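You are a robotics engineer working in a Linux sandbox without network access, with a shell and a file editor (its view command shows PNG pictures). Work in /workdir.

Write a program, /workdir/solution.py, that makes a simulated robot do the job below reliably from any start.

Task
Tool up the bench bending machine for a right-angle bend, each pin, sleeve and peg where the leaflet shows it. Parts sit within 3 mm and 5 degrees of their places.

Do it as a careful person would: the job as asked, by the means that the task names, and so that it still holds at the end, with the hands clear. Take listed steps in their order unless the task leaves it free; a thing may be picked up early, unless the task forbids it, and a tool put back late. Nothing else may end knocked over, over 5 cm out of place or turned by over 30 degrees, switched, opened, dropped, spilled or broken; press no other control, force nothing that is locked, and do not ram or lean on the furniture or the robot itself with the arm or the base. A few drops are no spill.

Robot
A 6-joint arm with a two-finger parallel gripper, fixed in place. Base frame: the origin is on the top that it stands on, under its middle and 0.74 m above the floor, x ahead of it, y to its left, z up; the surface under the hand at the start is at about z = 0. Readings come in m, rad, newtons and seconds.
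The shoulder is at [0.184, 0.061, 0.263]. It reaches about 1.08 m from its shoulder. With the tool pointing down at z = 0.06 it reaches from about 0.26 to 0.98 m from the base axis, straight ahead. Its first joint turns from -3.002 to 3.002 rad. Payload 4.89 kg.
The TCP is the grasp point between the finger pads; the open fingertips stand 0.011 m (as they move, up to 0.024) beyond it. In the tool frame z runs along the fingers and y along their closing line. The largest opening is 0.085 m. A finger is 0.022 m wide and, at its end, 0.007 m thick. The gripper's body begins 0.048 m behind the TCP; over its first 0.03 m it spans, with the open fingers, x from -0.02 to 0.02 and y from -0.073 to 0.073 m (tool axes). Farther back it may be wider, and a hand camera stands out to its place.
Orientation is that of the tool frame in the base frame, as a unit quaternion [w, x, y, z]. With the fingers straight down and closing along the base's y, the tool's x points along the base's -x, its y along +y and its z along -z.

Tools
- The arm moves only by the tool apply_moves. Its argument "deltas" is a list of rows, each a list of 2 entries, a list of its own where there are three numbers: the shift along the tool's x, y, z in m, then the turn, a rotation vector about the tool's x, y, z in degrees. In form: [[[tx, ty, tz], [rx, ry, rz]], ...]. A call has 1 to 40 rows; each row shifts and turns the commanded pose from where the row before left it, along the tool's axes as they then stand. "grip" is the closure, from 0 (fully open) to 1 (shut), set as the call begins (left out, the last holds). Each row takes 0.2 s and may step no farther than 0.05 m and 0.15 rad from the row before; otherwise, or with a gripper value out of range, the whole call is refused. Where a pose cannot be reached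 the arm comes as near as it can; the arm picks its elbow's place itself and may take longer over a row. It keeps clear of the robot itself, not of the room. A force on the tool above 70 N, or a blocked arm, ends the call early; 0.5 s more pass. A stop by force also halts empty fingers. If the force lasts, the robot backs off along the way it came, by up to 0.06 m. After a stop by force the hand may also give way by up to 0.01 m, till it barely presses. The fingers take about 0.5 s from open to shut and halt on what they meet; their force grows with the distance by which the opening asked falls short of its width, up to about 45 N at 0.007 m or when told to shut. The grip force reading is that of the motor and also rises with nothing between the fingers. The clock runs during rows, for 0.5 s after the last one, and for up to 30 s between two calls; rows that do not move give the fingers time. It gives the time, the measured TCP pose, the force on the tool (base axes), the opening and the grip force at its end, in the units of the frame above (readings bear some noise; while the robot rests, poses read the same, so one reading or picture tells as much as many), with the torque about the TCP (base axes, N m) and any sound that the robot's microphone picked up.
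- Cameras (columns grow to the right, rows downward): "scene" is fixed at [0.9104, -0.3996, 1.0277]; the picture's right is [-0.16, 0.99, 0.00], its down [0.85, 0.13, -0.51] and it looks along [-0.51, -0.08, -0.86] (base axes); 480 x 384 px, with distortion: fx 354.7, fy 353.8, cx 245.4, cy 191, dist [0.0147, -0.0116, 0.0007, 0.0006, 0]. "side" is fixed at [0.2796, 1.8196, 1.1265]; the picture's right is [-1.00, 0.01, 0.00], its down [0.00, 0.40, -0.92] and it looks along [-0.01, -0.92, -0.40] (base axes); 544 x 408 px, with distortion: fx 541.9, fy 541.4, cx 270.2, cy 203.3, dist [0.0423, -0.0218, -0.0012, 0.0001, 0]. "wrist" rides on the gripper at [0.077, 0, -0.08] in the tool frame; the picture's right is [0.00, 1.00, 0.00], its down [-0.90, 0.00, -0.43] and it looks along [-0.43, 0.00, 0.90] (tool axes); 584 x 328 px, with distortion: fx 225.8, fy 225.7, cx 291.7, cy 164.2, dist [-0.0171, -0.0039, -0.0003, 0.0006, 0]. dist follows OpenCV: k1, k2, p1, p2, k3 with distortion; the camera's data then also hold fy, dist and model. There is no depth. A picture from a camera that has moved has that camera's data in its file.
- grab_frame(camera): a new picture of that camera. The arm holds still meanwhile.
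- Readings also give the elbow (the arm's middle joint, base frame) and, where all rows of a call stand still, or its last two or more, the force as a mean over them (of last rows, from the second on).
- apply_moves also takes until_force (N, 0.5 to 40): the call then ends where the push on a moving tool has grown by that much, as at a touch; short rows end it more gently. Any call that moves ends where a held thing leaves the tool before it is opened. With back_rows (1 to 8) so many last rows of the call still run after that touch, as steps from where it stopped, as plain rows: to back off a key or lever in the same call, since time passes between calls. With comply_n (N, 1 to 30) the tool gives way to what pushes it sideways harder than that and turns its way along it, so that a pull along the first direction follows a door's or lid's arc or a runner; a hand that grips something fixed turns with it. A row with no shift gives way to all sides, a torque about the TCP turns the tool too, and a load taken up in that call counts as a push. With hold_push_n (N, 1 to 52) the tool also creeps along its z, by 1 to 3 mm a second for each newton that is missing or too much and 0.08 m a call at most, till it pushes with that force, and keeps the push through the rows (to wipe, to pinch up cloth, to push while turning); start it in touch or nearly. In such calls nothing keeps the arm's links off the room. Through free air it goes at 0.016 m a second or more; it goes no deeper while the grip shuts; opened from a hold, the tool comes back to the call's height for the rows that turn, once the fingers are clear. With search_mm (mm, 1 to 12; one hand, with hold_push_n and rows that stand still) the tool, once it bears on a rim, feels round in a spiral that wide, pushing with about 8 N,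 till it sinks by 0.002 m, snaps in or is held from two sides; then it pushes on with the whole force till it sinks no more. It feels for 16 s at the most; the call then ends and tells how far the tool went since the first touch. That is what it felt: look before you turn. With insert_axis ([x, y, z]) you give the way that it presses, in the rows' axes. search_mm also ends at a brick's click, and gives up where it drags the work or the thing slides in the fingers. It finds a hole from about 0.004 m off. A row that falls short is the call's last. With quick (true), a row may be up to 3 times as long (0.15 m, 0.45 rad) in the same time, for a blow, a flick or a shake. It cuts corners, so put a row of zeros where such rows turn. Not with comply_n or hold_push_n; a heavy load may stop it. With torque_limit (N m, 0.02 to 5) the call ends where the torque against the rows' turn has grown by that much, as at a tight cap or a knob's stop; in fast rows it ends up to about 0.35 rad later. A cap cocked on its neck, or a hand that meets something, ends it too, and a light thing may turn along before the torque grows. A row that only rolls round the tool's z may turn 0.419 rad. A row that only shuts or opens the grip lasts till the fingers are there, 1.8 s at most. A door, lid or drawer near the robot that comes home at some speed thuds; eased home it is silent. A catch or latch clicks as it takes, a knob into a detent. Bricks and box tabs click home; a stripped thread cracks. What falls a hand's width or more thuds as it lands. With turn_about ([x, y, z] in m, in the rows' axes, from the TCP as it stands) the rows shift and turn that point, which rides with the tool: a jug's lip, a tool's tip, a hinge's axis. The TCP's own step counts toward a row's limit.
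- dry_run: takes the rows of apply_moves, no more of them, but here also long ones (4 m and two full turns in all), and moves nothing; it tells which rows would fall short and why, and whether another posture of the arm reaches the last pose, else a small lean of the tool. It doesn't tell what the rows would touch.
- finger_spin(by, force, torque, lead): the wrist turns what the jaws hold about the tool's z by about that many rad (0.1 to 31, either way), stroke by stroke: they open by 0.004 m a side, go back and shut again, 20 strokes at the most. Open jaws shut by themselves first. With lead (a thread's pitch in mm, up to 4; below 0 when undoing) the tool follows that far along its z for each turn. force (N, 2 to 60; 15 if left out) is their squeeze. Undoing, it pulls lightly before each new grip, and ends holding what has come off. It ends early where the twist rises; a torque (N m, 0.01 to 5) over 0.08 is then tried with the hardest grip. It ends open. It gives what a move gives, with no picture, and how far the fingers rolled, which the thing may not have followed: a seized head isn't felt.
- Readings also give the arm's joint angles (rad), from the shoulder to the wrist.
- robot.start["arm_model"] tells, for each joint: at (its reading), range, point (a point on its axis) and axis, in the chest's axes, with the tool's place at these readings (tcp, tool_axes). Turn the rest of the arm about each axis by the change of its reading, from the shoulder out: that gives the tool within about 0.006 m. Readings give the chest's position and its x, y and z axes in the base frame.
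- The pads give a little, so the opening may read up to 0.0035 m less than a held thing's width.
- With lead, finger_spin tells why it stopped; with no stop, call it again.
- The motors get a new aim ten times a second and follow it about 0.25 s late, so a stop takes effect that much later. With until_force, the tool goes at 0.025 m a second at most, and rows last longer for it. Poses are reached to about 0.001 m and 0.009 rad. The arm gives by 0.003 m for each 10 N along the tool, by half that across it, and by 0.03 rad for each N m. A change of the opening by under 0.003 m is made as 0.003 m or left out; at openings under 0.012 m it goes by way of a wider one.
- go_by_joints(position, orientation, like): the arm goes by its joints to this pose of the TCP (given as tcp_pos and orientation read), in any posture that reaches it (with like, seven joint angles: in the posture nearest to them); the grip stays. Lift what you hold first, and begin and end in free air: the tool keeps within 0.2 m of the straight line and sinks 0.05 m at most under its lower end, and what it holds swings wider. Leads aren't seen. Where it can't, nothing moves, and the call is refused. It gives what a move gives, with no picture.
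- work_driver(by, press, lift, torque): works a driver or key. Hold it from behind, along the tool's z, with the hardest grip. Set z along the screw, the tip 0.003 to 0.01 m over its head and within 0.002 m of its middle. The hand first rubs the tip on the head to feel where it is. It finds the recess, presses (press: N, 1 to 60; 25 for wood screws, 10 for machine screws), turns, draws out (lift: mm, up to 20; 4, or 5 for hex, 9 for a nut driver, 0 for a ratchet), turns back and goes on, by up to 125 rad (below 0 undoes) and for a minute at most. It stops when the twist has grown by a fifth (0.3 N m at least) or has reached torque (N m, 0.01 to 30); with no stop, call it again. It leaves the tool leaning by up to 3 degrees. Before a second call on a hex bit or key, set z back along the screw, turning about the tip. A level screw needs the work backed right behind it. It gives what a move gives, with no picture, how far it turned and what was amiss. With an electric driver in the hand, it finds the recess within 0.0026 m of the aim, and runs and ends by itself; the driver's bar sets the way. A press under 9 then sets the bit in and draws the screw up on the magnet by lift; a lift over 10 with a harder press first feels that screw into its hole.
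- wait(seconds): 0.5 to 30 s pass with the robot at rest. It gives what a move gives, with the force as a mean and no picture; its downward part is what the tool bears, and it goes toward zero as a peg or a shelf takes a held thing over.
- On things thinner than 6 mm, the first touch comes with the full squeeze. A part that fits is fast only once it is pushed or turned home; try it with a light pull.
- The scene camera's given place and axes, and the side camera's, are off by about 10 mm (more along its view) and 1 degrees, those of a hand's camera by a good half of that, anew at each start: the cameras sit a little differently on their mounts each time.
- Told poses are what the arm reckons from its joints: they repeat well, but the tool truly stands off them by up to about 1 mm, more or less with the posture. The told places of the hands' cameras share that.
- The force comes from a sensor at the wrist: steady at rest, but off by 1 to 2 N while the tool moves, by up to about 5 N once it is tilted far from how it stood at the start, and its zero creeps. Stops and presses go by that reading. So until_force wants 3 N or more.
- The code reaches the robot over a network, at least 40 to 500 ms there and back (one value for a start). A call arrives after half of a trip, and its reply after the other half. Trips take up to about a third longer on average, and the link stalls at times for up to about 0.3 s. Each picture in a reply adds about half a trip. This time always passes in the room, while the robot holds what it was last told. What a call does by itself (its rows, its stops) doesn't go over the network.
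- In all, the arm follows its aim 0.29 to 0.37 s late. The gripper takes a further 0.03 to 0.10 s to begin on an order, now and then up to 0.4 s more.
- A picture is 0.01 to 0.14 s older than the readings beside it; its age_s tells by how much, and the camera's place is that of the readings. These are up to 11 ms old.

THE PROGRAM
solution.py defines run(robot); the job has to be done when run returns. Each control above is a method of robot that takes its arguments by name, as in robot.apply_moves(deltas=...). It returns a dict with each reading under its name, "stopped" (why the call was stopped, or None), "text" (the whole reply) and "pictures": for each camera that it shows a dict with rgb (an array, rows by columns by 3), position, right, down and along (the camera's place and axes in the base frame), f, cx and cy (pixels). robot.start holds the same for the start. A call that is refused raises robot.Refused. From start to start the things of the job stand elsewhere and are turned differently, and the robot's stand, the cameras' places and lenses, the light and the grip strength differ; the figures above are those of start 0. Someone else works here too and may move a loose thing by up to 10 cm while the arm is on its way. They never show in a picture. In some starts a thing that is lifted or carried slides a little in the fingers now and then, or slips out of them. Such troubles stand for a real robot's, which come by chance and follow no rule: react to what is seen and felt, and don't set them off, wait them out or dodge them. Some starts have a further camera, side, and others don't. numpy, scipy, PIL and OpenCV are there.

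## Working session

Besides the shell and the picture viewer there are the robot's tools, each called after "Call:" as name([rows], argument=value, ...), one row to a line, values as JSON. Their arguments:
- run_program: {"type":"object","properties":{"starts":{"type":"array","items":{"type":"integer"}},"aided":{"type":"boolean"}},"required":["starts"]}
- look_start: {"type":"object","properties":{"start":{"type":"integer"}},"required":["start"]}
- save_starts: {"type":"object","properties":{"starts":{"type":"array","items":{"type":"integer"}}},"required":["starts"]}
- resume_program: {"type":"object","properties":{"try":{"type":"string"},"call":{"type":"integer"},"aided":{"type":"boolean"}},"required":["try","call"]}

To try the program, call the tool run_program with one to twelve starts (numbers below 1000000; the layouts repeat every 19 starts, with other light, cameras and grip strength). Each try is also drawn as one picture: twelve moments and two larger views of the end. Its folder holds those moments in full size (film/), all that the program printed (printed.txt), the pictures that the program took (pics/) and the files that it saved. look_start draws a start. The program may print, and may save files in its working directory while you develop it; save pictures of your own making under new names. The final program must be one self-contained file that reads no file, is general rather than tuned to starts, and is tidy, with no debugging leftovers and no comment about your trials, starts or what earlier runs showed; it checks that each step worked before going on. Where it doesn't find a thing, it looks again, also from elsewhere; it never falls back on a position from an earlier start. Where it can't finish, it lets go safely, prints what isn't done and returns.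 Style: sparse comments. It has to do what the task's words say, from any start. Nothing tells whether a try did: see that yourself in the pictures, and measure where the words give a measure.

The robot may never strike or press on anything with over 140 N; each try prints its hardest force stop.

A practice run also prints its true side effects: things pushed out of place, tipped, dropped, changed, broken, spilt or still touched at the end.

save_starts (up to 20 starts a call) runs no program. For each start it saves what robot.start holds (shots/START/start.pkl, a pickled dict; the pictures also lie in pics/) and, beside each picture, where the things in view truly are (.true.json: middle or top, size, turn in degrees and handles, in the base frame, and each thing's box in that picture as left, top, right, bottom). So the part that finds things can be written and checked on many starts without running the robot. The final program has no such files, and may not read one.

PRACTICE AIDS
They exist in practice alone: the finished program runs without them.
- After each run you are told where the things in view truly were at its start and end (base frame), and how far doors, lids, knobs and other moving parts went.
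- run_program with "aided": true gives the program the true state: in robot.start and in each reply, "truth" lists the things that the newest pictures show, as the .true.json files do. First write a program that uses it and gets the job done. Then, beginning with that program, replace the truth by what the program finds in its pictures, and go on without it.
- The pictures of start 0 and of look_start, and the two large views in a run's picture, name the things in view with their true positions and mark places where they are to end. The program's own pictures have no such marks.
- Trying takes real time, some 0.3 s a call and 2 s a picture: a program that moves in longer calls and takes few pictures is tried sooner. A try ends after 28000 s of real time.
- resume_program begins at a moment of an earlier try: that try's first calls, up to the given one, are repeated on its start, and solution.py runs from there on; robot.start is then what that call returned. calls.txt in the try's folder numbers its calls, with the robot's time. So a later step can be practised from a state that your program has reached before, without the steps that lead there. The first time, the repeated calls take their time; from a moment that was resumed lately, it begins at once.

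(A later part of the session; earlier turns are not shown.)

```bash
cd /workdir && cat src/25_grasp.py src/30_camera.py
```

```text
# ---------------------------------------------------------------- grasps

# way: tool poses from free air to the grasp or place; entry: the posture at its beginning.
Grasp = namedtuple('Grasp', 'cost way entry width held')
Place = namedtuple('Place', 'cost way entry width short')
PAD_WIDTH, PAD_LENGTH = 0.022, 0.0375
HEADROOM = 0.09
TIP_ROOM = 0.009 * UP  # heights are well known, so fingertips may come close to what lies under them


def purchase(held):
    """Length of the line along which the pads bear on a part, given in the tool frame."""
    low, high, radius = held.kind.stack[-1]
    line = held.centre + np.arange(low + 0.001, high - 0.0009, 0.001)[:, None] * held.axis
    behind = tip_reach(2 * radius) - line[:, 2]
    return 0.001 * np.sum((np.abs(line[:, 0]) < PAD_WIDTH / 2) & (behind > 0) & (behind < PAD_LENGTH))


def lowest(p, axes, opening, held=None):
    balls = np.vstack([hand_balls(opening)] + ([held.balls()] if held else []))
    return p[..., 2] + (axes[..., 2, :] @ balls[:, :3].T - balls[:, 3]).min(-1)


def way_clearance(world, ways, axes, flip, opening, skip=None):
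    """Least clearance along each of the polylines, which the tool follows without turning."""
    line = np.concatenate([string_of(ways[:, k], ways[:, k + 1], int(norm(ways[:, k] - ways[:, k + 1]).max(initial=0) / 0.012) + 2)
                           for k in range(ways.shape[1] - 1)], 1)
    q = inverse(line, np.broadcast_to(axes[:, None], line.shape + (3,)), np.reshape(flip, (-1, 1)))
    smooth = np.abs(np.diff(q, axis=1)).max((1, 2)) < 0.3
    room = np.full(len(ways), -1.0)
    room[smooth] = world.clearance(q[smooth].reshape(-1, 6), opening, skip=skip).reshape(-1, line.shape[1]).min(1)
    return room


def comes_free(world, part, shifts):
    """Whether the part, shifted from shifts[:, 1] on to shifts[:, 0], runs into nothing."""
    balls = part.balls()
    gaps = (world.gap(string_of(shifts[:, 1], shifts[:, 0], 12)[:, :, None] + balls[:, :3], part) - balls[:, 3]).min(-1)
    return gaps.min(1) > np.minimum(gaps[:, 0] - 0.0005, 0.001)


def strain(q):
    """Cost of awkward postures."""
    near_limit = 0.15 * np.maximum(np.abs(q[..., 5]) - 2, 0) + 0.5 * np.maximum(0.6 - np.abs(np.sin(q[..., 4])), 0)
    return near_limit + 0.3 * np.maximum(0.9 - q[..., 2], 0) + 0.5 * (q[..., 4] < 0)


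def shortfall(clearance):
    return 1.5 * np.clip(1 - clearance / 0.012, 0, 1) ** 2


def holds(part, axes):
    """A few distinct ways for the part to lie between the pads: (cost, part in the tool frame)."""
    low, high, radius = part.kind.stack[-1]
    axis = axes.T @ part.axis
    across, hand = np.cross(axis, [0, 1, 0]), hand_balls(2 * radius)
    hand = hand[hand[:, 2] < -0.04]
    ranked = []
    for along, off in itertools.product(np.arange(high + 0.018, max(low, high - 0.05) - 0.012, -0.003), np.arange(-0.018, 0.019, 0.002)):
        held = Part(part.kind, [0, 0, 0.007] - along * axis - off * across, axis)
        bearing = purchase(held)
        if bearing > 0.0085:
            cost = 2.5 * max(1 - bearing / min(high - low - 0.001, 0.03), 0) ** 2 + 25 * abs(off) + 2 * (high - along)
            ranked.append((cost, along, off, held))
    floor, chosen = lowest(np.zeros(3), axes, 2 * radius), []
    for cost, along, off, held in sorted(ranked, key=lambda hold: hold[0]):
        if (floor + (part.centre - axes @ held.centre)[2] > 0.002 and len(chosen) < 8
                and all(norm(held.centre - other.centre) > 0.0045 for _, other in chosen)
                and (held.gap(hand[:, :3]) - hand[:, 3]).min() > 0.004):
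            chosen.append((cost, held))
    return chosen


def grasps(world, part, price, lift):
    """Yields ways to take a part, best first; price is that of the part's axis in the tool frame."""
    if part.upright():
        headings = [np.radians(np.arange(0, 360, 7.5))]
    else:
        headings = np.arctan2(part.axis[1], part.axis[0]) + np.array([[0], [np.pi]])
    options = []
    for yaws, lean in itertools.product(headings, np.radians(np.arange(-60, 68, 7.5))):
        axes = tool_axes(yaws[0], lean)
        extra = price(axes.T @ part.axis) + 0.5 * abs(lean)
        if np.isfinite(extra):
            options += [(cost + extra, yaw, lean, flip, held)
                        for cost, held in holds(part, axes) for yaw in yaws for flip in (False, True)]
    if not options:
        return
    cost, yaw, lean, flip, held = map(np.array, zip(*options))
    axes, shut = tool_axes(yaw, lean), 2 * part.radius
    p = part.centre - apply(axes, np.array([h.centre for h in held]))
    cost = cost + strain(inverse(p, axes, flip))
    order, found = np.argsort(cost)[:np.isfinite(cost).sum()], []
    while len(order) or found:
        if found and (not len(order) or found[0].cost < cost[order[0]]):
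            yield found.pop(0)
            continue
        chunk, order = order[:120], order[120:]
        chunk = chunk[world.clearance(inverse(p[chunk], axes[chunk], flip[chunk]), shut, skip=part) > 0.001]
        for spare, extra in ((0.024, 0), (0.012, 0.25)):
            width = min(shut + spare, OPEN)
            k = chunk[world.clearance(inverse(p[chunk], axes[chunk], flip[chunk]), width, skip=part) > 0.0015]
            for penalty, share, slant in ((0, 1, 0), (0.05, 1, 1), (0.1, 1, 0.5), (0.4, 0.5, 0), (0.45, 0.5, 1), (0.5, 0.5, 0.5)):
                raised, back = p[k] + lift * UP, unit((1 - slant) * UP - slant * axes[k, :, 2])
                rise = share * np.maximum(HEADROOM - lowest(raised, axes[k], width), 0.04) / np.maximum(back[:, 2], 0.6)
                ways = np.stack([raised + back * rise[:, None], raised, p[k]], 1)
                good = (way_clearance(world, ways, axes[k], flip[k], width, part) > 0.0015) & comes_free(world, part, ways - p[k, None])
                ways, done, k = ways[good], k[good], k[~good]
                tight = shortfall(way_clearance(world, ways[:, ::2] + TIP_ROOM, axes[done], flip[done], width, part))
                found += [Grasp(cost[i] + extra + penalty + more, [(point, axes[i]) for point in way],
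                                inverse(way[0], axes[i], flip[i]), width, held[i]) for i, way, more in zip(done, ways, tight)]
        found.sort(key=lambda grasp: grasp.cost)


def places(world, held, goal, depth, near):
    """Ways to set a held part down as goal, turned any way about the vertical; best first."""
    across = unit(np.cross(held.axis, [0, 1, 0]))
    own = np.c_[across, np.cross(held.axis, across), held.axis]
    spins = rot(Z, np.radians(np.arange(0, 360, 10)))
    if goal.upright():
        axes = spins @ np.diag([1, 1, 1] if goal.axis[2] > 0 else [1, -1, -1]) @ own.T
    else:
        axes = np.vstack([spins @ rot(Y, np.pi / 2) @ rot(Z, spin) for spin in (0, np.pi)]) @ own.T
    shut, flip = 2 * held.radius, near[4] < 0
    width = min(shut + 0.014, OPEN)
    p = goal.centre - axes @ held.centre
    short = np.maximum((TOP if depth else 0) + 0.0015 - lowest(p, axes, shut), 0)
    ways = p[:, None] + planar(depth + 0.03, depth + 0.008, short)[..., None] * UP
    room = np.minimum(way_clearance(world, ways[:, ::2], axes, flip, width), world.clearance(inverse(ways[:, 2], axes, flip), shut))
    entries = inverse(ways[:, 0], axes, flip)
    cost = strain(entries) + 0.1 * norm(entries - near) + 150 * short
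    cost += shortfall(world.clearance(inverse(ways[:, 2] + TIP_ROOM, axes, flip), width))
    return [Place(cost[k], [(point, axes[k]) for point in ways[k]], entries[k], width, short[k])
            for k in np.argsort(cost) if room[k] > 0.0003 and short[k] < 0.006]


def plan_transfer(world, part, goal, depth):
    """Yields pairs of grasp and place that bring a part to its goal."""
    def price(axis):
        lean = np.arctan2(axis[0], -axis[2])
        if goal.axis[2] < -0.7:
            lean = np.arctan2(-axis[0], axis[2])
        elif goal.axis[2] < 0.7:
            lean = -abs(abs(lean) - np.pi / 2)
        return 0.4 * abs(lean) + 0.5 * lean ** 2 if -0.95 < lean < 1.2 else np.inf

    rest = world.without(part)
    foot = part.centre - part.half * part.axis * np.sign(part.axis[2])
    lift = 0.006 + np.clip(rest.height(foot) - foot[2], 0, 0.05) * (abs(part.axis[2]) > 0.9)
    twins = [Part(part.kind, part.centre, end * part.axis) for end in ((1,) if part.kind is PEG else (1, -1))]
    streams = [grasps(rest.including(twin), twin, price, lift) for twin in twins]
    known, pairs = {}, []
    for grasp in heapq.merge(*streams, key=lambda grasp: grasp.cost):
        while pairs and pairs[0][0] < grasp.cost + 0.3:
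            yield pairs.pop(0)
        key = id(grasp.held), grasp.entry[4] < 0
        if known.get(key, True):
            known[key] = options = places(rest, grasp.held, goal, depth, grasp.entry)
            pairs += [(grasp.cost + place.cost, grasp, place) for place in options[:1]]
            pairs.sort(key=lambda pair: pair[0])
    yield from pairs


def free_spots(world, part):
    """Places on the bench with room all round, nearest and roomiest first."""
    (x0, y0), (x1, y1) = BENCH
    spots = world.machine.world(planar(np.arange(x0 + 0.1, x1 - 0.1, 0.02), np.arange(y0 + 0.13, y1, 0.02)[:, None], 0.012).reshape(-1, 3))
    worth = np.minimum(world.gap(spots, part, -1), 0.1) - 0.08 * norm(spots - part.centre)
    worth -= 0.2 * np.maximum(abs(norm(spots - AXIS) - 0.62) - 0.1, 0)
    for _ in range(4):
        best = spots[np.argmax(worth)]
        yield best * [1, 1, 0]
        worth[norm(spots - best) < 0.07] = -1


def plan_steps(world, part, goal, depth):
    """Yields (goal, grasp, place) for the next transfer: straight to the goal, or first to a free spot."""
    fallback = []
    for cost, grasp, place in itertools.islice(plan_transfer(world, part, goal, depth), 6):
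        if cost < 3.5:
            yield goal, grasp, place
        else:
            fallback.append((cost, goal, grasp, place))
    stances = [(UP, part.half)] if part.kind is not PEG else []
    if part.axis[2] < 0.7 or part.kind is PEG:
        stances.append(((1, 0, 0), part.radius))
    if part.axis[2] < -0.7:
        stances.append((-UP, part.half))
    rest = world.without(part)
    for (axis, height), spot in itertools.product(stances, free_spots(world, part)):
        stop = Part(part.kind, spot + height * UP, axis)
        for _, grasp, _ in itertools.islice(plan_transfer(world, part, stop, 0), 1):
            tried = []
            for place in places(rest, grasp.held, stop, 0, grasp.entry):
                left = grasp.held.moved(place.way[-1][0] - place.short * UP, place.way[-1][1])
                if any(left.axis @ other > 0.4 for other in tried):
                    continue
                tried.append(left.axis)
                onward = next(plan_transfer(rest.including(left), left, goal, depth), (np.inf,))[0]
                if onward < 2.1 or left.axis[2] < -0.7:
                    yield left, grasp, place
                elif np.isfinite(onward):
                    fallback.append((onward + 2, left, grasp, place))
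    for _, *step in sorted(fallback, key=lambda step: step[0]):
        yield step


# ---------------------------------------------------------------- pictures

CAMERA_PLACE = np.array([0.077, 0.0, -0.08])
CAMERA_AXES = np.array([[0, 1, 0], unit([-0.903, 0, -0.43]), unit([-0.43, 0, 0.903])]).T


class View:
    """A picture and where it was taken from; mount is the correction to the told place."""

    def __init__(self, picture):
        self.rgb = np.asarray(picture['rgb'])
        self.size = np.array(self.rgb.shape[1::-1])
        u, _, v = np.linalg.svd(np.array([picture['right'], picture['down'], picture['along']], float).T)
        self.told = np.array(picture['position'], float), u @ v
        self.focal = np.array([picture['f'], picture.get('fy', picture['f'])])
        self.middle = np.array([picture['cx'], picture['cy']])
        self.dist = np.array(picture.get('dist', np.zeros(5)), float)
        self.usable = np.ones(self.rgb.shape[:2], np.uint8)
        self.mount(np.zeros(6))

    @cached_property
    def tints(self):
        red, green, blue = cv2.split(np.log(cv2.GaussianBlur(self.rgb.astype(np.float32), (0, 0), 0.7) + 10))
        return cv2.merge([red - green, blue - green, (red + green + blue) / 3])

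    @cached_property
    def edges(self):
        """Doubled direction of the edges, whatever their contrast: a broad field and a sharp one."""
        gx, gy = (cv2.Sobel(self.tints, cv2.CV_32F, k, 1 - k) for k in (1, 0))
        noise = np.maximum(np.median(np.hypot(gx, gy)[::3, ::3], (0, 1)), 0.02) * np.float32([1, 1, 1.3])
        gx, gy = gx / noise, gy / noise
        tensor = cv2.merge([(gx * gx - gy * gy).sum(2), (2 * gx * gy).sum(2), (gx * gx + gy * gy).sum(2)])
        broad = cv2.GaussianBlur(tensor, (0, 0), 1)
        ridge = cv2.dilate(tensor[..., 2], np.ones((3, 3))) + cv2.blur(tensor[..., 2], (7, 7)) / 4
        return broad[..., :2] / (broad[..., 2:] + 12), tensor[..., :2] / (ridge[..., None] + 20)

    def mount(self, correction):
        (p, axes), self.correction = self.told, correction
        self.p, self.axes = p + axes @ correction[:3], axes @ turn(correction[3:])

    def lens(self, local):
        """Pixels of points given in the camera's axes."""
        x, y = np.moveaxis(local[..., :2] / np.maximum(local[..., 2:], 1e-4), -1, 0)
        k1, k2, p1, p2, k3 = self.dist
        r2 = np.minimum(x * x + y * y, 2.5)
        gain = 1 + r2 * (k1 + r2 * (k2 + r2 * k3))
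        bent = np.stack([x * gain + 2 * p1 * x * y + p2 * (r2 + 2 * x * x),
                         y * gain + 2 * p2 * x * y + p1 * (r2 + 2 * y * y)], -1)
        return bent * self.focal + self.middle

    def project(self, points):
        return self.lens((np.asarray(points, float) - self.p) @ self.axes)

    def shows(self, pixels):
        u, v = np.moveaxis(np.clip(np.rint(pixels), 0, self.size - 1).astype(int), -1, 0)
        return (self.usable[v, u] > 0) & np.all((pixels > 1) & (pixels < self.size - 2), -1)

    def mask_hand(self, opening):
        balls = hand_balls(opening)
        local = ((balls[:, :3] - CAMERA_PLACE) @ CAMERA_AXES - self.correction[:3]) @ turn(self.correction[3:])
        rim = unit(np.array(list(itertools.product((-1, 0.01, 1), repeat=3))))
        self.usable[:] = 1
        for side, (low, high) in itertools.product((1, -1), ((-0.025, 1), (-0.045, -0.005), (-0.08, -0.025))):
            pick = (balls[:, 1] * side > 0) & (balls[:, 2] > low) & (balls[:, 2] < high)
            outline = self.lens(local[pick, None] + rim * (balls[pick, 3] + 0.002)[:, None, None])
            cv2.fillConvexPoly(self.usable, cv2.convexHull(np.int32(np.clip(outline, -2e3, 2e3)).reshape(-1, 2)), 0)

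    def mask_arm(self, q):
        centres, radii = body_balls(q)
        local = (centres - self.p) @ self.axes
        ahead = local[:, 2] > np.maximum(radii, 0.5 * norm(local))
        for pixel, size in zip(self.lens(local[ahead]), (radii * norm(local) / local[:, 2] ** 2)[ahead] * self.focal[0]):
            cv2.circle(self.usable, np.int32(pixel).tolist(), int(size), 0, -1)

    def rays(self, size):
        u, v = np.meshgrid(*[(np.arange(n) + 0.5) * full / n - 0.5 for n, full in zip(size, self.size)])
        flat = cv2.undistortPoints((np.dstack([u, v]).reshape(-1, 1, 2) - self.middle) / self.focal, np.eye(3), self.dist)
        return unit(planar(flat[:, 0, 0], flat[:, 0, 1], 1)) @ self.axes.T

    def sample(self, image, points):
        return pick_pixels(image, self.project(points))


def pick_pixels(image, pixels):
    """The image's values between its pixels; zero outside of it."""
    flat = pixels.reshape(-1, 2).astype(np.float32)
    padded = np.concatenate([flat, np.zeros((1000 - len(flat) % 1000, 2), np.float32)]).reshape(-1, 1000, 2)
    values = cv2.remap(image, padded, None, cv2.INTER_LINEAR)
    return values.reshape(-1, *image.shape[2:])[:len(flat)].reshape(pixels.shape[:-1] + image.shape[2:])


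def grid(centre, span, step, z):
    ticks = np.arange(-span, span + step / 2, step)
    return planar(centre[0] + ticks, centre[1] + ticks[:, None], z)


def machine_drawing(step):
    x, y = np.meshgrid(np.arange(-0.16, 0.1601, 0.001), np.arange(-0.13, 0.1301, 0.001))
    image = np.full(x.shape + (3,), (205, 160, 90), np.float32)
    image[np.abs(x) > 0.117] = 125, 110, 98
    image[np.hypot(x, y) < 0.1015] = 30, 25, 20
    image[np.hypot(x, y) < 0.0995] = 165, 145, 122
    for hx, hy, radius in HOLES:
        image[np.hypot(x - hx, y - hy) < radius] = 35, 33, 32
    for lx, ly in ((-0.098, 0.102), (0.024, 0.119), (0.098, 0.102)):
        image[(np.abs(x - lx) < 0.014) & (np.abs(y - ly) < 0.007)] = 215, 210, 205
    return cv2.resize(image, (round(0.32 / step), round(0.26 / step)), interpolation=cv2.INTER_AREA)


def warmth_and_detail(image):
    image = image.astype(np.float32) + 8
    light = np.log(image.sum(2))
    return (cv2.GaussianBlur((image[..., 0] - image[..., 2]) / image.sum(2), (0, 0), 0.7),
            cv2.GaussianBlur(light, (0, 0), 0.7) - cv2.GaussianBlur(light, (0, 0), 3.5))


def match_machine(view, centre, span, step, yaws):
    """Best match of the machine's top in a picture: (score, frame)."""
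    points = grid(centre, span, step, TOP)
    n = len(points)
    flat = view.sample(view.rgb, points)
    flat[~view.shows(view.project(points))] = np.median(view.rgb, (0, 1))
    grain = np.random.default_rng(0).normal(0, 0.002, (n, n)).astype(np.float32)
    pairs = list(zip(warmth_and_detail(flat), warmth_and_detail(machine_drawing(step))))
    best = (-1, None)
    for yaw in yaws:
        spin = cv2.getRotationMatrix2D((n / 2, n / 2), np.degrees(yaw), 1)
        scores = sum(cv2.matchTemplate(cv2.warpAffine(seen, spin, (n, n)) + grain, drawn, cv2.TM_CCOEFF_NORMED)
                     for seen, drawn in pairs) / 2
        _, score, _, corner = cv2.minMaxLoc(scores)
        if score > best[0]:
            middle = np.array(corner) + (np.array(pairs[0][1].shape[::-1]) - 1) / 2
            x, y = cv2.invertAffineTransform(spin) @ np.r_[middle, 1] * step + points[0, 0, :2]
            best = score, Frame(x, y, yaw)
    return best


def find_hole(view, light, centre, radius, span=0.004):
    """Middle of a dark hole in the machine's top near centre, from its rim; None if unclear."""
    angles = np.linspace(0, 2 * np.pi, 36, endpoint=False)
    spokes, rows = planar(np.cos(angles), np.sin(angles), 0), np.arange(36)
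    basis = np.c_[spokes[:, :2], np.ones(36)]
    for _ in range(3):
        steps = radius + np.linspace(-min(span, radius), span, 41)
        pixels = view.project(centre + spokes[:, None] * steps[:, None])
        if not view.shows(pixels).all():
            return None
        slope = np.gradient(map_coordinates(light, [pixels[..., 1], pixels[..., 0]], order=3, prefilter=False), axis=1)
        peak = np.clip(slope.argmax(1), 1, 39)
        a, b, c = (slope[rows, peak + k] for k in (-1, 0, 1))
        rim = steps[peak] + np.clip(0.5 * (a - c) / (a - 2 * b + c - 1e-12), -1, 1) * (steps[1] - steps[0])
        weight = np.ones(36)
        for _ in range(5):
            fit = np.linalg.lstsq(basis * weight[:, None], rim * weight, rcond=None)[0]
            miss = rim - basis @ fit
            weight = 1 / np.sqrt(1 + (miss / 0.0003) ** 2)
        centre, span = centre + [fit[0], fit[1], 0], 0.003
    if np.percentile(np.abs(miss), 85) < 0.0005 and abs(fit[2] - radius) < 0.0012:
        return centre


def sight_holes(view, machine, holes):
    """(place in the machine, pixel) for each of the holes that the picture shows clearly."""
    light = (view.rgb[..., :2].mean(2, dtype=np.float32) / 255) ** 2.2
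    local = planar(holes[:, 0], holes[:, 1], TOP)
    places = machine.world(local)
    fair = view.shows(view.project(places)) & (norm(places - view.p) < 0.55) & (unit(view.p - places)[:, 2] > 0.6)
    if fair.sum() < 4:
        return []
    angles = np.linspace(0, 2 * np.pi, 12, endpoint=False)
    rims = planar(np.cos(angles), np.sin(angles), 0) * holes[fair, 2, None, None]
    shifts = grid((0, 0), 0.018, 0.0015, 0).reshape(-1, 1, 3)
    inner, outer = (view.sample(np.sqrt(light), (places[fair, None] + k * rims).reshape(-1, 3) + shifts) for k in (0.7, 1.3))
    shift = shifts[np.argmax((outer - inner).sum(1)), 0]
    found = [(at, find_hole(view, light, place + shift, radius))
             for at, place, radius in zip(local[fair], places[fair], holes[fair, 2])]
    return [(at, view.project(centre)) for at, centre in found if centre is not None]


def calibrate(sightings, machine, mount):
    """The machine's place and the hand camera's mount that explain the holes seen."""
    def misses(x):
        frame, out = Frame(*x[6:9]), [x[:3] / 0.03, x[3:6] / 0.06, x[9:] / 0.002]
        for view, holes, pixels in sightings:
            view.mount(x[:6])
            out.append((view.project(frame.world(holes) + x[9] * UP) - pixels).ravel())
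        return np.concatenate(out)

    fit = least_squares(misses, np.r_[mount, machine.origin[:2], machine.yaw, 0], x_scale=0.001, loss='soft_l1', f_scale=0.3)
    return Frame(*fit.x[6:9]), fit.x[:6]
```

```bash
cd /workdir && cat src/40_parts.py src/50_robot.py
```

```text
# ---------------------------------------------------------------- finding things

WOOD = Tint((0.37, -0.14, 0), (0.04, 0.04, 0.5), 0)
PAPER = Tint((0.16, 0.13, 0.45), (0.05, 0.06, 0.35), 1)
BARE = Tint((0, 0, 0), (0.035, 0.04, 1), 0)


def bench_grid(machine, step):
    (x0, y0), (x1, y1) = BENCH
    return machine.world(planar(np.arange(x0, x1, step), np.arange(y0, y1, step)[:, None], 0))


def bench_tint(views, machine):
    spots = bench_grid(machine, 0.02).reshape(-1, 3)
    local = np.abs(machine.local(spots)[:, :2] + (0, 0.07))
    spots = spots[np.any(local > 0.23, 1) & np.all(local < (0.45, 0.27), 1) & (plate_gap(spots) > 0.08)]
    return np.median(np.vstack([view.sample(view.tints, spots)[view.shows(view.project(spots))] for view in views]), 0)


def outline(kind, centres, axes, eye, count):
    """Strokes along the rims and flanks of parts: points, directions, which face the eye, which are rims."""
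    along = np.einsum('ni,ni->n', eye - centres, axes)[:, None]
    off = eye - centres - along * axes + 1e-9
    out, toward = norm(off)[:, None], unit(off)
    rows = []
    for low, high, radius in kind.stack:
        flank, fillet = np.arccos(np.minimum(radius / out, 1)), kind.fillet * (high - low > 0.01) * min(radius / 0.007, 1)
        angles = np.linspace(0, 2 * np.pi, round(count * np.sqrt(radius / 0.02)), endpoint=False)[None] + 0.1
        for end, sign in ((low, -1), (high, 1)):
            flat, steep = out * np.cos(angles) - radius, (along - end) * sign
            slope = np.where(flat * steep < 0, np.arctan2(np.abs(flat), np.abs(steep)), np.pi / 4)
            if kind is not PEG:
                slope = np.pi / 2 * ((steep > 0) | (slope > np.pi / 4))
            rows.append((radius - fillet * (1 - np.cos(slope)), angles, end - sign * fillet * (1 - np.sin(slope)),
                         1, (flat > 0) | (steep > 0.2 * out)))
            if kind.bore:
                rows.append((kind.bore, angles[:, ::2], end, 1, steep > 0.4 * out))
        heights = np.linspace(low, high, 3 + int(count * (high - low) / 0.12))[None, 1:-1]
        rows += [(radius, side * flank, heights, 0, out > radius) for side in (1, -1)]
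    radius, angle, height, rim, seen = (np.hstack(column) for column in zip(*[np.broadcast_arrays(*row) for row in rows]))
    cos, sin = np.cos(angle), np.sin(angle)
    for low, high, wider in kind.stack[1:]:
        share = np.clip((low - height) / (along - height), 0, 1)
        behind = np.hypot(radius * cos * (1 - share) + out * share, radius * sin * (1 - share)) < wider - 0.0005
        seen &= ~(behind & (height < low + 1e-6) & (along > low))
    basis = np.stack([toward, np.cross(axes, toward), axes], 1)
    points = centres[:, None] + planar(radius * cos, radius * sin, height) @ basis
    return points, planar(-sin * rim, cos * rim, 1 - rim) @ basis, seen, rim


def skin(kind, centres, axes, eye):
    """Points of parts that show their colour."""
    low, high, radius = kind.stack[-1]
    if not kind.bore:
        return centres[:, None] + np.linspace(low + 0.004, high - 0.004, 4)[:, None] * axes[:, None]
    toward = unit(np.cross(axes, eye - centres + 1e-9))
    ring = np.stack([toward, -toward, np.cross(toward, axes), np.cross(axes, toward)], 1) * (radius + kind.bore) / 2
    end = np.clip(np.einsum('ni,ni->n', unit(eye - centres), axes) * 3, -1, 1) * (high - 0.002)
    return (centres + end[:, None] * axes)[:, None] + ring


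def resting_poses(kind, spots, leaning, floor):
    """Ways for a part to stand, lie or lean over the spots: centres and axes."""
    half, radius = kind.stack[-1][1:]
    axes = [UP] + [-UP] * (kind is PEG)
    for slope in (0, 0.4, 0.9, -0.6)[:1 + leaning * (2 + (kind is PEG))]:
        headings = np.arange(0, 6.28 if slope or kind is PEG else 3.14, np.pi / (12 if kind is PIN and not slope else 6))
        axes += list(planar(np.cos(headings) * np.cos(slope), np.sin(headings) * np.cos(slope), np.sin(slope)))
    axes, spots = np.tile(axes, (len(spots), 1)), np.repeat(spots, len(axes), 0)
    line = np.linspace(-half, half, 5)[:, None] * axes[:, None]
    ground = floor(spots[:, None] + 0.9 * line * (axes[:, None, 2:] != 0))
    centres = spots + ((ground - line[..., 2]).max(1) + radius * norm(axes[:, :2]))[:, None] * UP
    upright = np.abs(axes[:, 2]) > 0.99
    propped = upright | (axes[:, 2] == 0) | (np.ptp(ground, axis=1) > 0.008) | (kind is PEG)
    sunk = upright & (ground[:, 2] > (0.1 if kind.bore else 0.02))
    return (np.vstack([centres[propped], centres[sunk] - (0.048 if kind.bore else 0.025) * UP]),
            np.vstack([axes[propped], axes[sunk]]))


def climb(score, start, spread, rng, rounds, count):
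    """Random search that narrows in on the best scoring values."""
    best, shape = np.array(start, float), np.diag(np.square(spread))
    for _ in range(rounds):
        tries = best + np.r_[[0 * best], rng.normal(size=(count, len(best))) @ np.linalg.cholesky(shape).T]
        elite = tries[np.argsort(-score(tries))[:count // 8]]
        weights = 0.7 ** np.arange(len(elite))
        best = np.average(elite, 0, weights)
        shape = 0.25 * shape + 0.75 * (elite - best).T * weights @ (elite - best) / weights.sum()
    return best


class Finder:
    """Matches shapes and colours in a few pictures, leaving out what known things hide."""

    def __init__(self, views, world, bench):
        self.views, self.world, self.rng = views, world, np.random.default_rng(0)
        self.colours, self.edges = [], []
        for view in views:
            size = view.size // 3
            depth = world.march(view.p, view.rays(size)).reshape(size[::-1]).astype(np.float32)
            depth = cv2.resize(depth, view.size.tolist()) * view.usable
            self.colours.append(np.dstack([view.tints - np.float32(bench), depth]))
            self.edges.append([np.dstack([field, depth]) for field in view.edges])

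    def colour(self, points_for, tint):
        """Likeness at the points, averaged over the pictures that show them, and how many do."""
        total, count = 0, 0
        for view, image in zip(self.views, self.colours):
            points = points_for(view.p)
            pixels = view.project(points)
            values = pick_pixels(image, pixels)
            like = 1 / (1 + (norm((values[..., :3] - tint.middle) / tint.spread) / 2) ** 4)
            like = np.maximum(like, tint.glare * (pick_pixels(view.rgb, pixels)[..., 1] > 232))
            shown = norm(points - view.p) < values[..., 3] + 0.005
            total, count = total + shown * like, count + shown
        return total / (count + 0.05), count

    def strokes(self, strokes_for, centres, sharp, margin=0.6):
        """How well outlines lie on edges, from 0 to 1; their rims have to fit as well as the rest."""
        sums, full = np.zeros((4, len(centres))), np.full(len(centres), 1e-9)
        for view, fields in zip(self.views, self.edges):
            k = np.flatnonzero(np.all(np.abs(view.project(centres) / view.size - 0.5) < margin, 1))
            points, directions, seen, rim = strokes_for(k, view.p)
            local, pointing = (points - view.p) @ view.axes, directions @ view.axes
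            dx, dy = np.moveaxis(pointing[..., :2] * local[..., 2:] - local[..., :2] * pointing[..., 2:], -1, 0)
            values, far, length = pick_pixels(fields[sharp], view.lens(local)), norm(local), np.hypot(dx, dy) + 1e-9
            weight = seen * length / (far + 0.05) ** 3
            full[k] = np.maximum(full[k], weight.sum(1))
            weight *= far < values[..., 2] + 0.005
            fit = weight * (values[..., 0] * (dy * dy - dx * dx) - values[..., 1] * 2 * dx * dy) / length ** 2
            sums[:, k] += fit.sum(1), weight.sum(1), (fit * rim).sum(1), (weight * rim).sum(1)
        whole, rims = sums[0] / (sums[1] + 0.25 * full), sums[2] / (sums[3] + 0.12 * full)
        return np.minimum(whole, 0.3 * whole + 0.8 * rims)

    def shape(self, kind, centres, axes, sharp=1, count=24):
        return self.strokes(lambda k, eye: outline(kind, centres[k], axes[k], eye, count), centres, sharp)

    def hue(self, kind, centres, axes):
        like, count = self.colour(lambda eye: skin(kind, centres, axes, eye), kind.tint)
        return (like * count).sum(1) / (count.sum(1) + 0.01)

    def vacant(self, kind, centres):
        gaps = [part.gap(centres) for part in self.world.parts if not (kind.bore and part.kind is PIN)]
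        return np.min(gaps + [np.ones(len(centres))], 0) > 0.005

    def merit(self, part):
        args = part.kind, part.centre[None], part.axis[None]
        return float((self.shape(*args) * np.sqrt(self.hue(*args)) * self.vacant(*args[:2]))[0])

    def fit(self, part, shifts, turns=()):
        """The part, shifted and turned by about the given vectors until its outline fits best."""
        shifts, turns = np.reshape(shifts, (-1, 3)), np.reshape(turns, (-1, 3))

        def posed(x):
            return part.centre + x[:, :len(shifts)] @ shifts, unit(part.axis + np.cross(x[:, len(shifts):] @ turns, part.axis))

        x = np.zeros(len(shifts) + len(turns))
        for sharp, spread in ((0, 1), (1, 0.25)):
            x = climb(lambda x: self.shape(part.kind, *posed(x), sharp, 16 + 12 * sharp) - 0.004 * norm(x) ** 2,
                      x, spread + 0 * x, self.rng, 3 + len(x), 16 * len(x) + 16)
        centres, axes = posed(x[None])
        return Part(part.kind, centres[0], axes[0])

    def refit(self, part):
        """Fits a part in space, and sets it square if it plainly stands or lies on something."""
        side = unit(np.cross(part.axis, [0.02, 0.01, 1]))
        part = self.fit(part, 0.003 * np.eye(3), 0.12 * np.array([side, np.cross(side, part.axis)]))
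        level = abs(part.axis[2]) < 0.5
        axis = unit(part.axis * ([1, 1, 0] if level else UP))
        floors = [0]
        for top, holes, gap in ((HOLDER[1][2], (0.004, 0.006), self.world.holder_gap), (TOP, (TOP - HOLE_DEPTH, TOP - 0.022), self.world.machine_gap)):
            if gap(part.centre * [1, 1, 0] + 0.02 * UP) < 0.003:
                floors += [top] + list(holes) * (not level and not part.kind.bore)
        options = [(0.9 * self.merit(part), part)]
        for off in np.array(floors) + (part.radius if level else part.half) - part.centre[2]:
            if axis @ part.axis > 0.96 and abs(off) < 0.006:
                plain = self.fit(Part(part.kind, part.centre + off * UP, axis), 0.002 * np.eye(3)[:2], [0.06 * UP] * int(level))
                options.append((self.merit(plain), plain))
        return best_of(options)

    def seek(self, kind, anywhere, near, distance):
        """The likeliest part of a kind near a place, on the bench or else anywhere: (merit, part)."""
        world, step = self.world, 0.004
        spots = bench_grid(world.machine, step)
        floor = np.float32(world.height(spots))
        half, radius = kind.stack[-1][1:]
        cores = [spots + (floor + height)[..., None] * UP for height in (0.01, min(2 * half - 0.008, 0.04))]
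        bare, count = np.min([self.colour(lambda eye: core, BARE) for core in cores], 0)
        like = np.max([self.colour(lambda eye: core, kind.tint)[0] for core in cores], 0)
        good = cv2.dilate(like * (bare < 0.7) * (count > 0), np.ones((1, 1) if kind is PIN else (7, 7))) > 0.3
        good &= (floor < (0.125 if anywhere else 0.035)) & (norm((spots - near)[..., :2]) < distance)
        if world.leaflet:
            good &= world.leaflet_gap(spots) > 0
        centres, axes = resting_poses(kind, spots[good], anywhere,
                                      lambda at: pick_pixels(floor, (world.machine.local(at)[..., :2] - BENCH[0]) / step))
        scores = np.sqrt(self.hue(kind, centres, axes)) * self.vacant(kind, centres)
        centres, axes, scores, found = centres[scores > 0.55], axes[scores > 0.55], scores[scores > 0.55], []
        for first in range(0, len(scores), 2000):
            chunk = slice(first, first + 2000)
            scores[chunk] *= self.shape(kind, centres[chunk], axes[chunk], 0, 10)
        enough = max(0.7 * scores.max(initial=0), 0.1)
        while len(found) < 4 and scores.max(initial=0) > enough:
            k = np.argmax(scores)
            found.append(self.refit(Part(kind, centres[k], axes[k])))
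            scores[(norm(centres - centres[k]) < 0.025) & (axes @ axes[k] > 0.6)] = -1
        return best_of(found)

    def shows(self, part):
        _, count = self.colour(lambda eye: skin(part.kind, part.centre[None], part.axis[None], eye), part.kind.tint)
        return np.mean(count > 0) > 0.7

    def misses(self, part):
        """Whether the pictures show the place of a part, and nothing of it there."""
        return self.shows(part) and self.merit(self.fit(part, 0.002 * np.eye(3)[:2])) < 0.1

    def frame(self, start, corners, spread=0.004):
        """Fits the closed line through the corners to edges: (merit, frame)."""
        ends = np.roll(corners, 1, 0)
        line, ways = string_of(corners, ends, 14)[:, 1:-1].reshape(-1, 3), np.repeat(unit(ends - corners), 12, 0)

        def score(x, sharp):
            points, directions = placed(x, line), placed(x * [0, 0, 1], ways)
            return self.strokes(lambda k, eye: (points[k], directions[k], 1, 1), points[:, 0], sharp, np.inf)

        best = climb(lambda x: score(x, 0), start, (spread, spread, 0.04), self.rng, 6, 160)
        best = climb(lambda x: score(x, 1), best, (0.001, 0.001, 0.01), self.rng, 5, 60)
        return score(best[None], 1)[0], Frame(*best)

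    def patches(self, poses, inner, outer, tint, count):
        """Yields poses in which a tint covers the inner points and not the outer ones."""
        def share(points):
            like, shown = self.colour(lambda eye: points, tint)
            return ((like - 0.4) * (shown > 0)).mean(1)

        def score(x):
            return share(placed(x, inner)) - share(placed(x, outer))

        scores = np.concatenate([score(chunk) for chunk in np.array_split(poses, 20)])
        for _ in range(count):
            start = poses[np.argmax(scores)]
            scores[norm((poses - start) * [1, 1, 0.2]) < 0.05] = -1
            best = climb(score, start, (0.015, 0.015, 0.1), self.rng, 7, 80)
            if score(best[None])[0] > 0.25:
                yield best

    def holder(self):
        spots = bench_grid(self.world.machine, 0.01).reshape(-1, 3)
        spots = spots[self.colour(lambda eye: spots + HOLDER[1][2] * UP, WOOD)[0] > 0.4]
        if len(spots) < 20:
            return best_of([])
        top = np.array([(-1, -1, 1), (1, -1, 1), (1, 1, 1), (-1, 1, 1)]) * HOLDER[1]
        ring = string_of(top, np.roll(top, 1, 0), 5)[:, 1:].reshape(-1, 3)
        poses = self.patches(np.vstack([spots + yaw * UP for yaw in np.arange(6) * np.pi / 12]),
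                             np.vstack([ring * [k, k, 1] for k in (0.3, 0.85)]), ring * [1.3, 1.3, 1], WOOD, 2)
        return best_of([self.frame(pose + yaw * UP, top) for pose in poses for yaw in (0, np.pi / 2)])

    def leaflet(self):
        def face(x, slope):
            return planar(x, np.multiply(slope, 0.5), np.multiply(slope, 0.866)).reshape(-1, 3)

        machine, rows = self.world.machine, [[0.01], [0.05], [0.1], [0.15], [0.22]]
        spots = bench_grid(machine, 0.025).reshape(-1, 3)
        poses = np.vstack([spots + (machine.yaw + yaw) * UP for yaw in np.arange(-3, 4) * 0.2])
        outer = np.vstack([face([-0.235, -0.22, 0.22, 0.235], rows), planar(np.linspace(-0.2, 0.2, 8), -0.012, 0)])
        poses = self.patches(poses, face([-0.203, -0.19, -0.1, 0, 0.1, 0.19, 0.203], rows), outer, PAPER, 6)
        corners = face([-0.21, 0.21, 0.21, -0.21], [0.002, 0.002, 0.297, 0.297])
        return best_of([self.frame(pose, corners, 0.007) for pose in poses])


def best_of(options):
    return max(options, key=lambda option: option[0], default=(0, None))


def placed(poses, points):
    """The points as they lie in each of the frames (x, y, yaw)."""
    return points @ np.swapaxes(rot(Z, poses[:, 2]), 1, 2) + (poses * [1, 1, 0])[:, None]
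# ---------------------------------------------------------------- driving the robot

STILL = [[0, 0, 0], [0, 0, 0]]


class Arm:
    """Keeps track of the commanded pose, from which the rows of a move count."""

    def __init__(self, robot):
        self.robot = robot
        self.read(robot.start)
        self.aim = self.p, self.axes

    def read(self, reply):
        w, x, y, z = reply['orientation']
        self.p, self.axes = np.array(reply['tcp_pos'], float), Rotation.from_quat([x, y, z, w]).as_matrix()
        self.q = np.delete(np.array(reply['joint angles'], float), 2)
        self.opening, self.force = float(reply['opening']), np.array(reply['contact_force'], float)
        self.stopped, self.text = reply['stopped'], reply['text']

    def rows(self, poses, step, swing):
        rows, (p, axes) = [], self.aim
        for next_p, next_axes in poses:
            rotvec = turn_between(axes, next_axes)
            count = int(max(norm(next_p - p) / step, norm(rotvec) / swing)) + 1
            for k in range(count):
                shift = (axes @ turn(rotvec * k / count)).T @ (next_p - p) / count
                rows.append([shift.tolist(), np.degrees(rotvec / count).tolist()])
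            p, axes = next_p, next_axes
        return rows

    def follow(self, poses, step=0.045, swing=0.14, **options):
        """Runs through the poses; False if the arm stopped or fell short."""
        rows = self.rows(poses, step, swing)
        for first in range(0, len(rows), 40):
            self.read(self.robot.apply_moves(deltas=rows[first:first + 40], **options))
            if self.stopped or 'out of reach' in self.text:
                self.aim = self.p, self.axes
                return False
        self.aim = poses[-1]
        if norm(self.p - self.aim[0]) > 0.0025 or norm(turn_between(self.axes, self.aim[1])) > 0.015:
            self.aim = self.p, self.axes
        return True

    def line(self, p, axes=None, step=0.02, **options):
        return self.follow([(np.array(p, float), self.aim[1] if axes is None else axes)], step, 0.08, **options)

    def settle(self, p, axes, point):
        """Nudges the aim until a point that rides with the tool is where the pose would put it."""
        for _ in range(3):
            miss = p + axes @ point - self.p - self.axes @ point
            if norm(miss) < 0.0004 or not self.line(self.aim[0] + 0.7 * miss):
                break

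    def grip(self, width):
        self.read(self.robot.apply_moves(deltas=[STILL], grip=float(np.clip(1 - width / OPEN, 0, 1))))

    def press(self, force, **options):
        """Pushes straight down, whichever way the hand leans."""
        self.read(self.robot.apply_moves(deltas=[STILL] * 8, hold_push_n=force, insert_axis=(-self.axes[2]).tolist(), **options))
        self.aim = self.p, self.axes

    def swing(self, q):
        p, axes = forward(q)
        x, y, z, w = Rotation.from_matrix(axes).as_quat().tolist()
        try:
            self.read(self.robot.go_by_joints(position=p.tolist(), orientation=[w, x, y, z], like=np.insert(q, 2, 0).tolist()))
        except self.robot.Refused:
            return False
        self.aim = (p, axes) if norm(self.p - p) < 0.0025 else (self.p, self.axes)
        if self.stopped:
            raise Trouble('stopped on the way: %s' % self.stopped)
        return self.q[4] * q[4] > 0


def poses_along(a, b, step=0.04, swing=0.12):
    """Tool poses on the straight way between two postures, one to a row, easing in and out."""
    q = np.linspace(a, b, 60)
    p, axes = forward(q)
    turns = Rotation.from_matrix(np.swapaxes(axes[:-1], 1, 2) @ axes[1:]).magnitude()
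    effort = np.r_[0, np.cumsum(np.max([norm(np.diff(p, axis=0)) / step, turns / swing,
                                        np.abs(np.diff(q, axis=0)).max(1) / 0.16], 0))]
    paces = np.r_[0.4, np.ones(int(effort[-1])), 0.4]
    share = np.interp(np.cumsum(paces) / paces.sum() * effort[-1], effort, np.linspace(0, 1, 60))
    return list(zip(*forward(a + share[:, None] * (b - a))))
```

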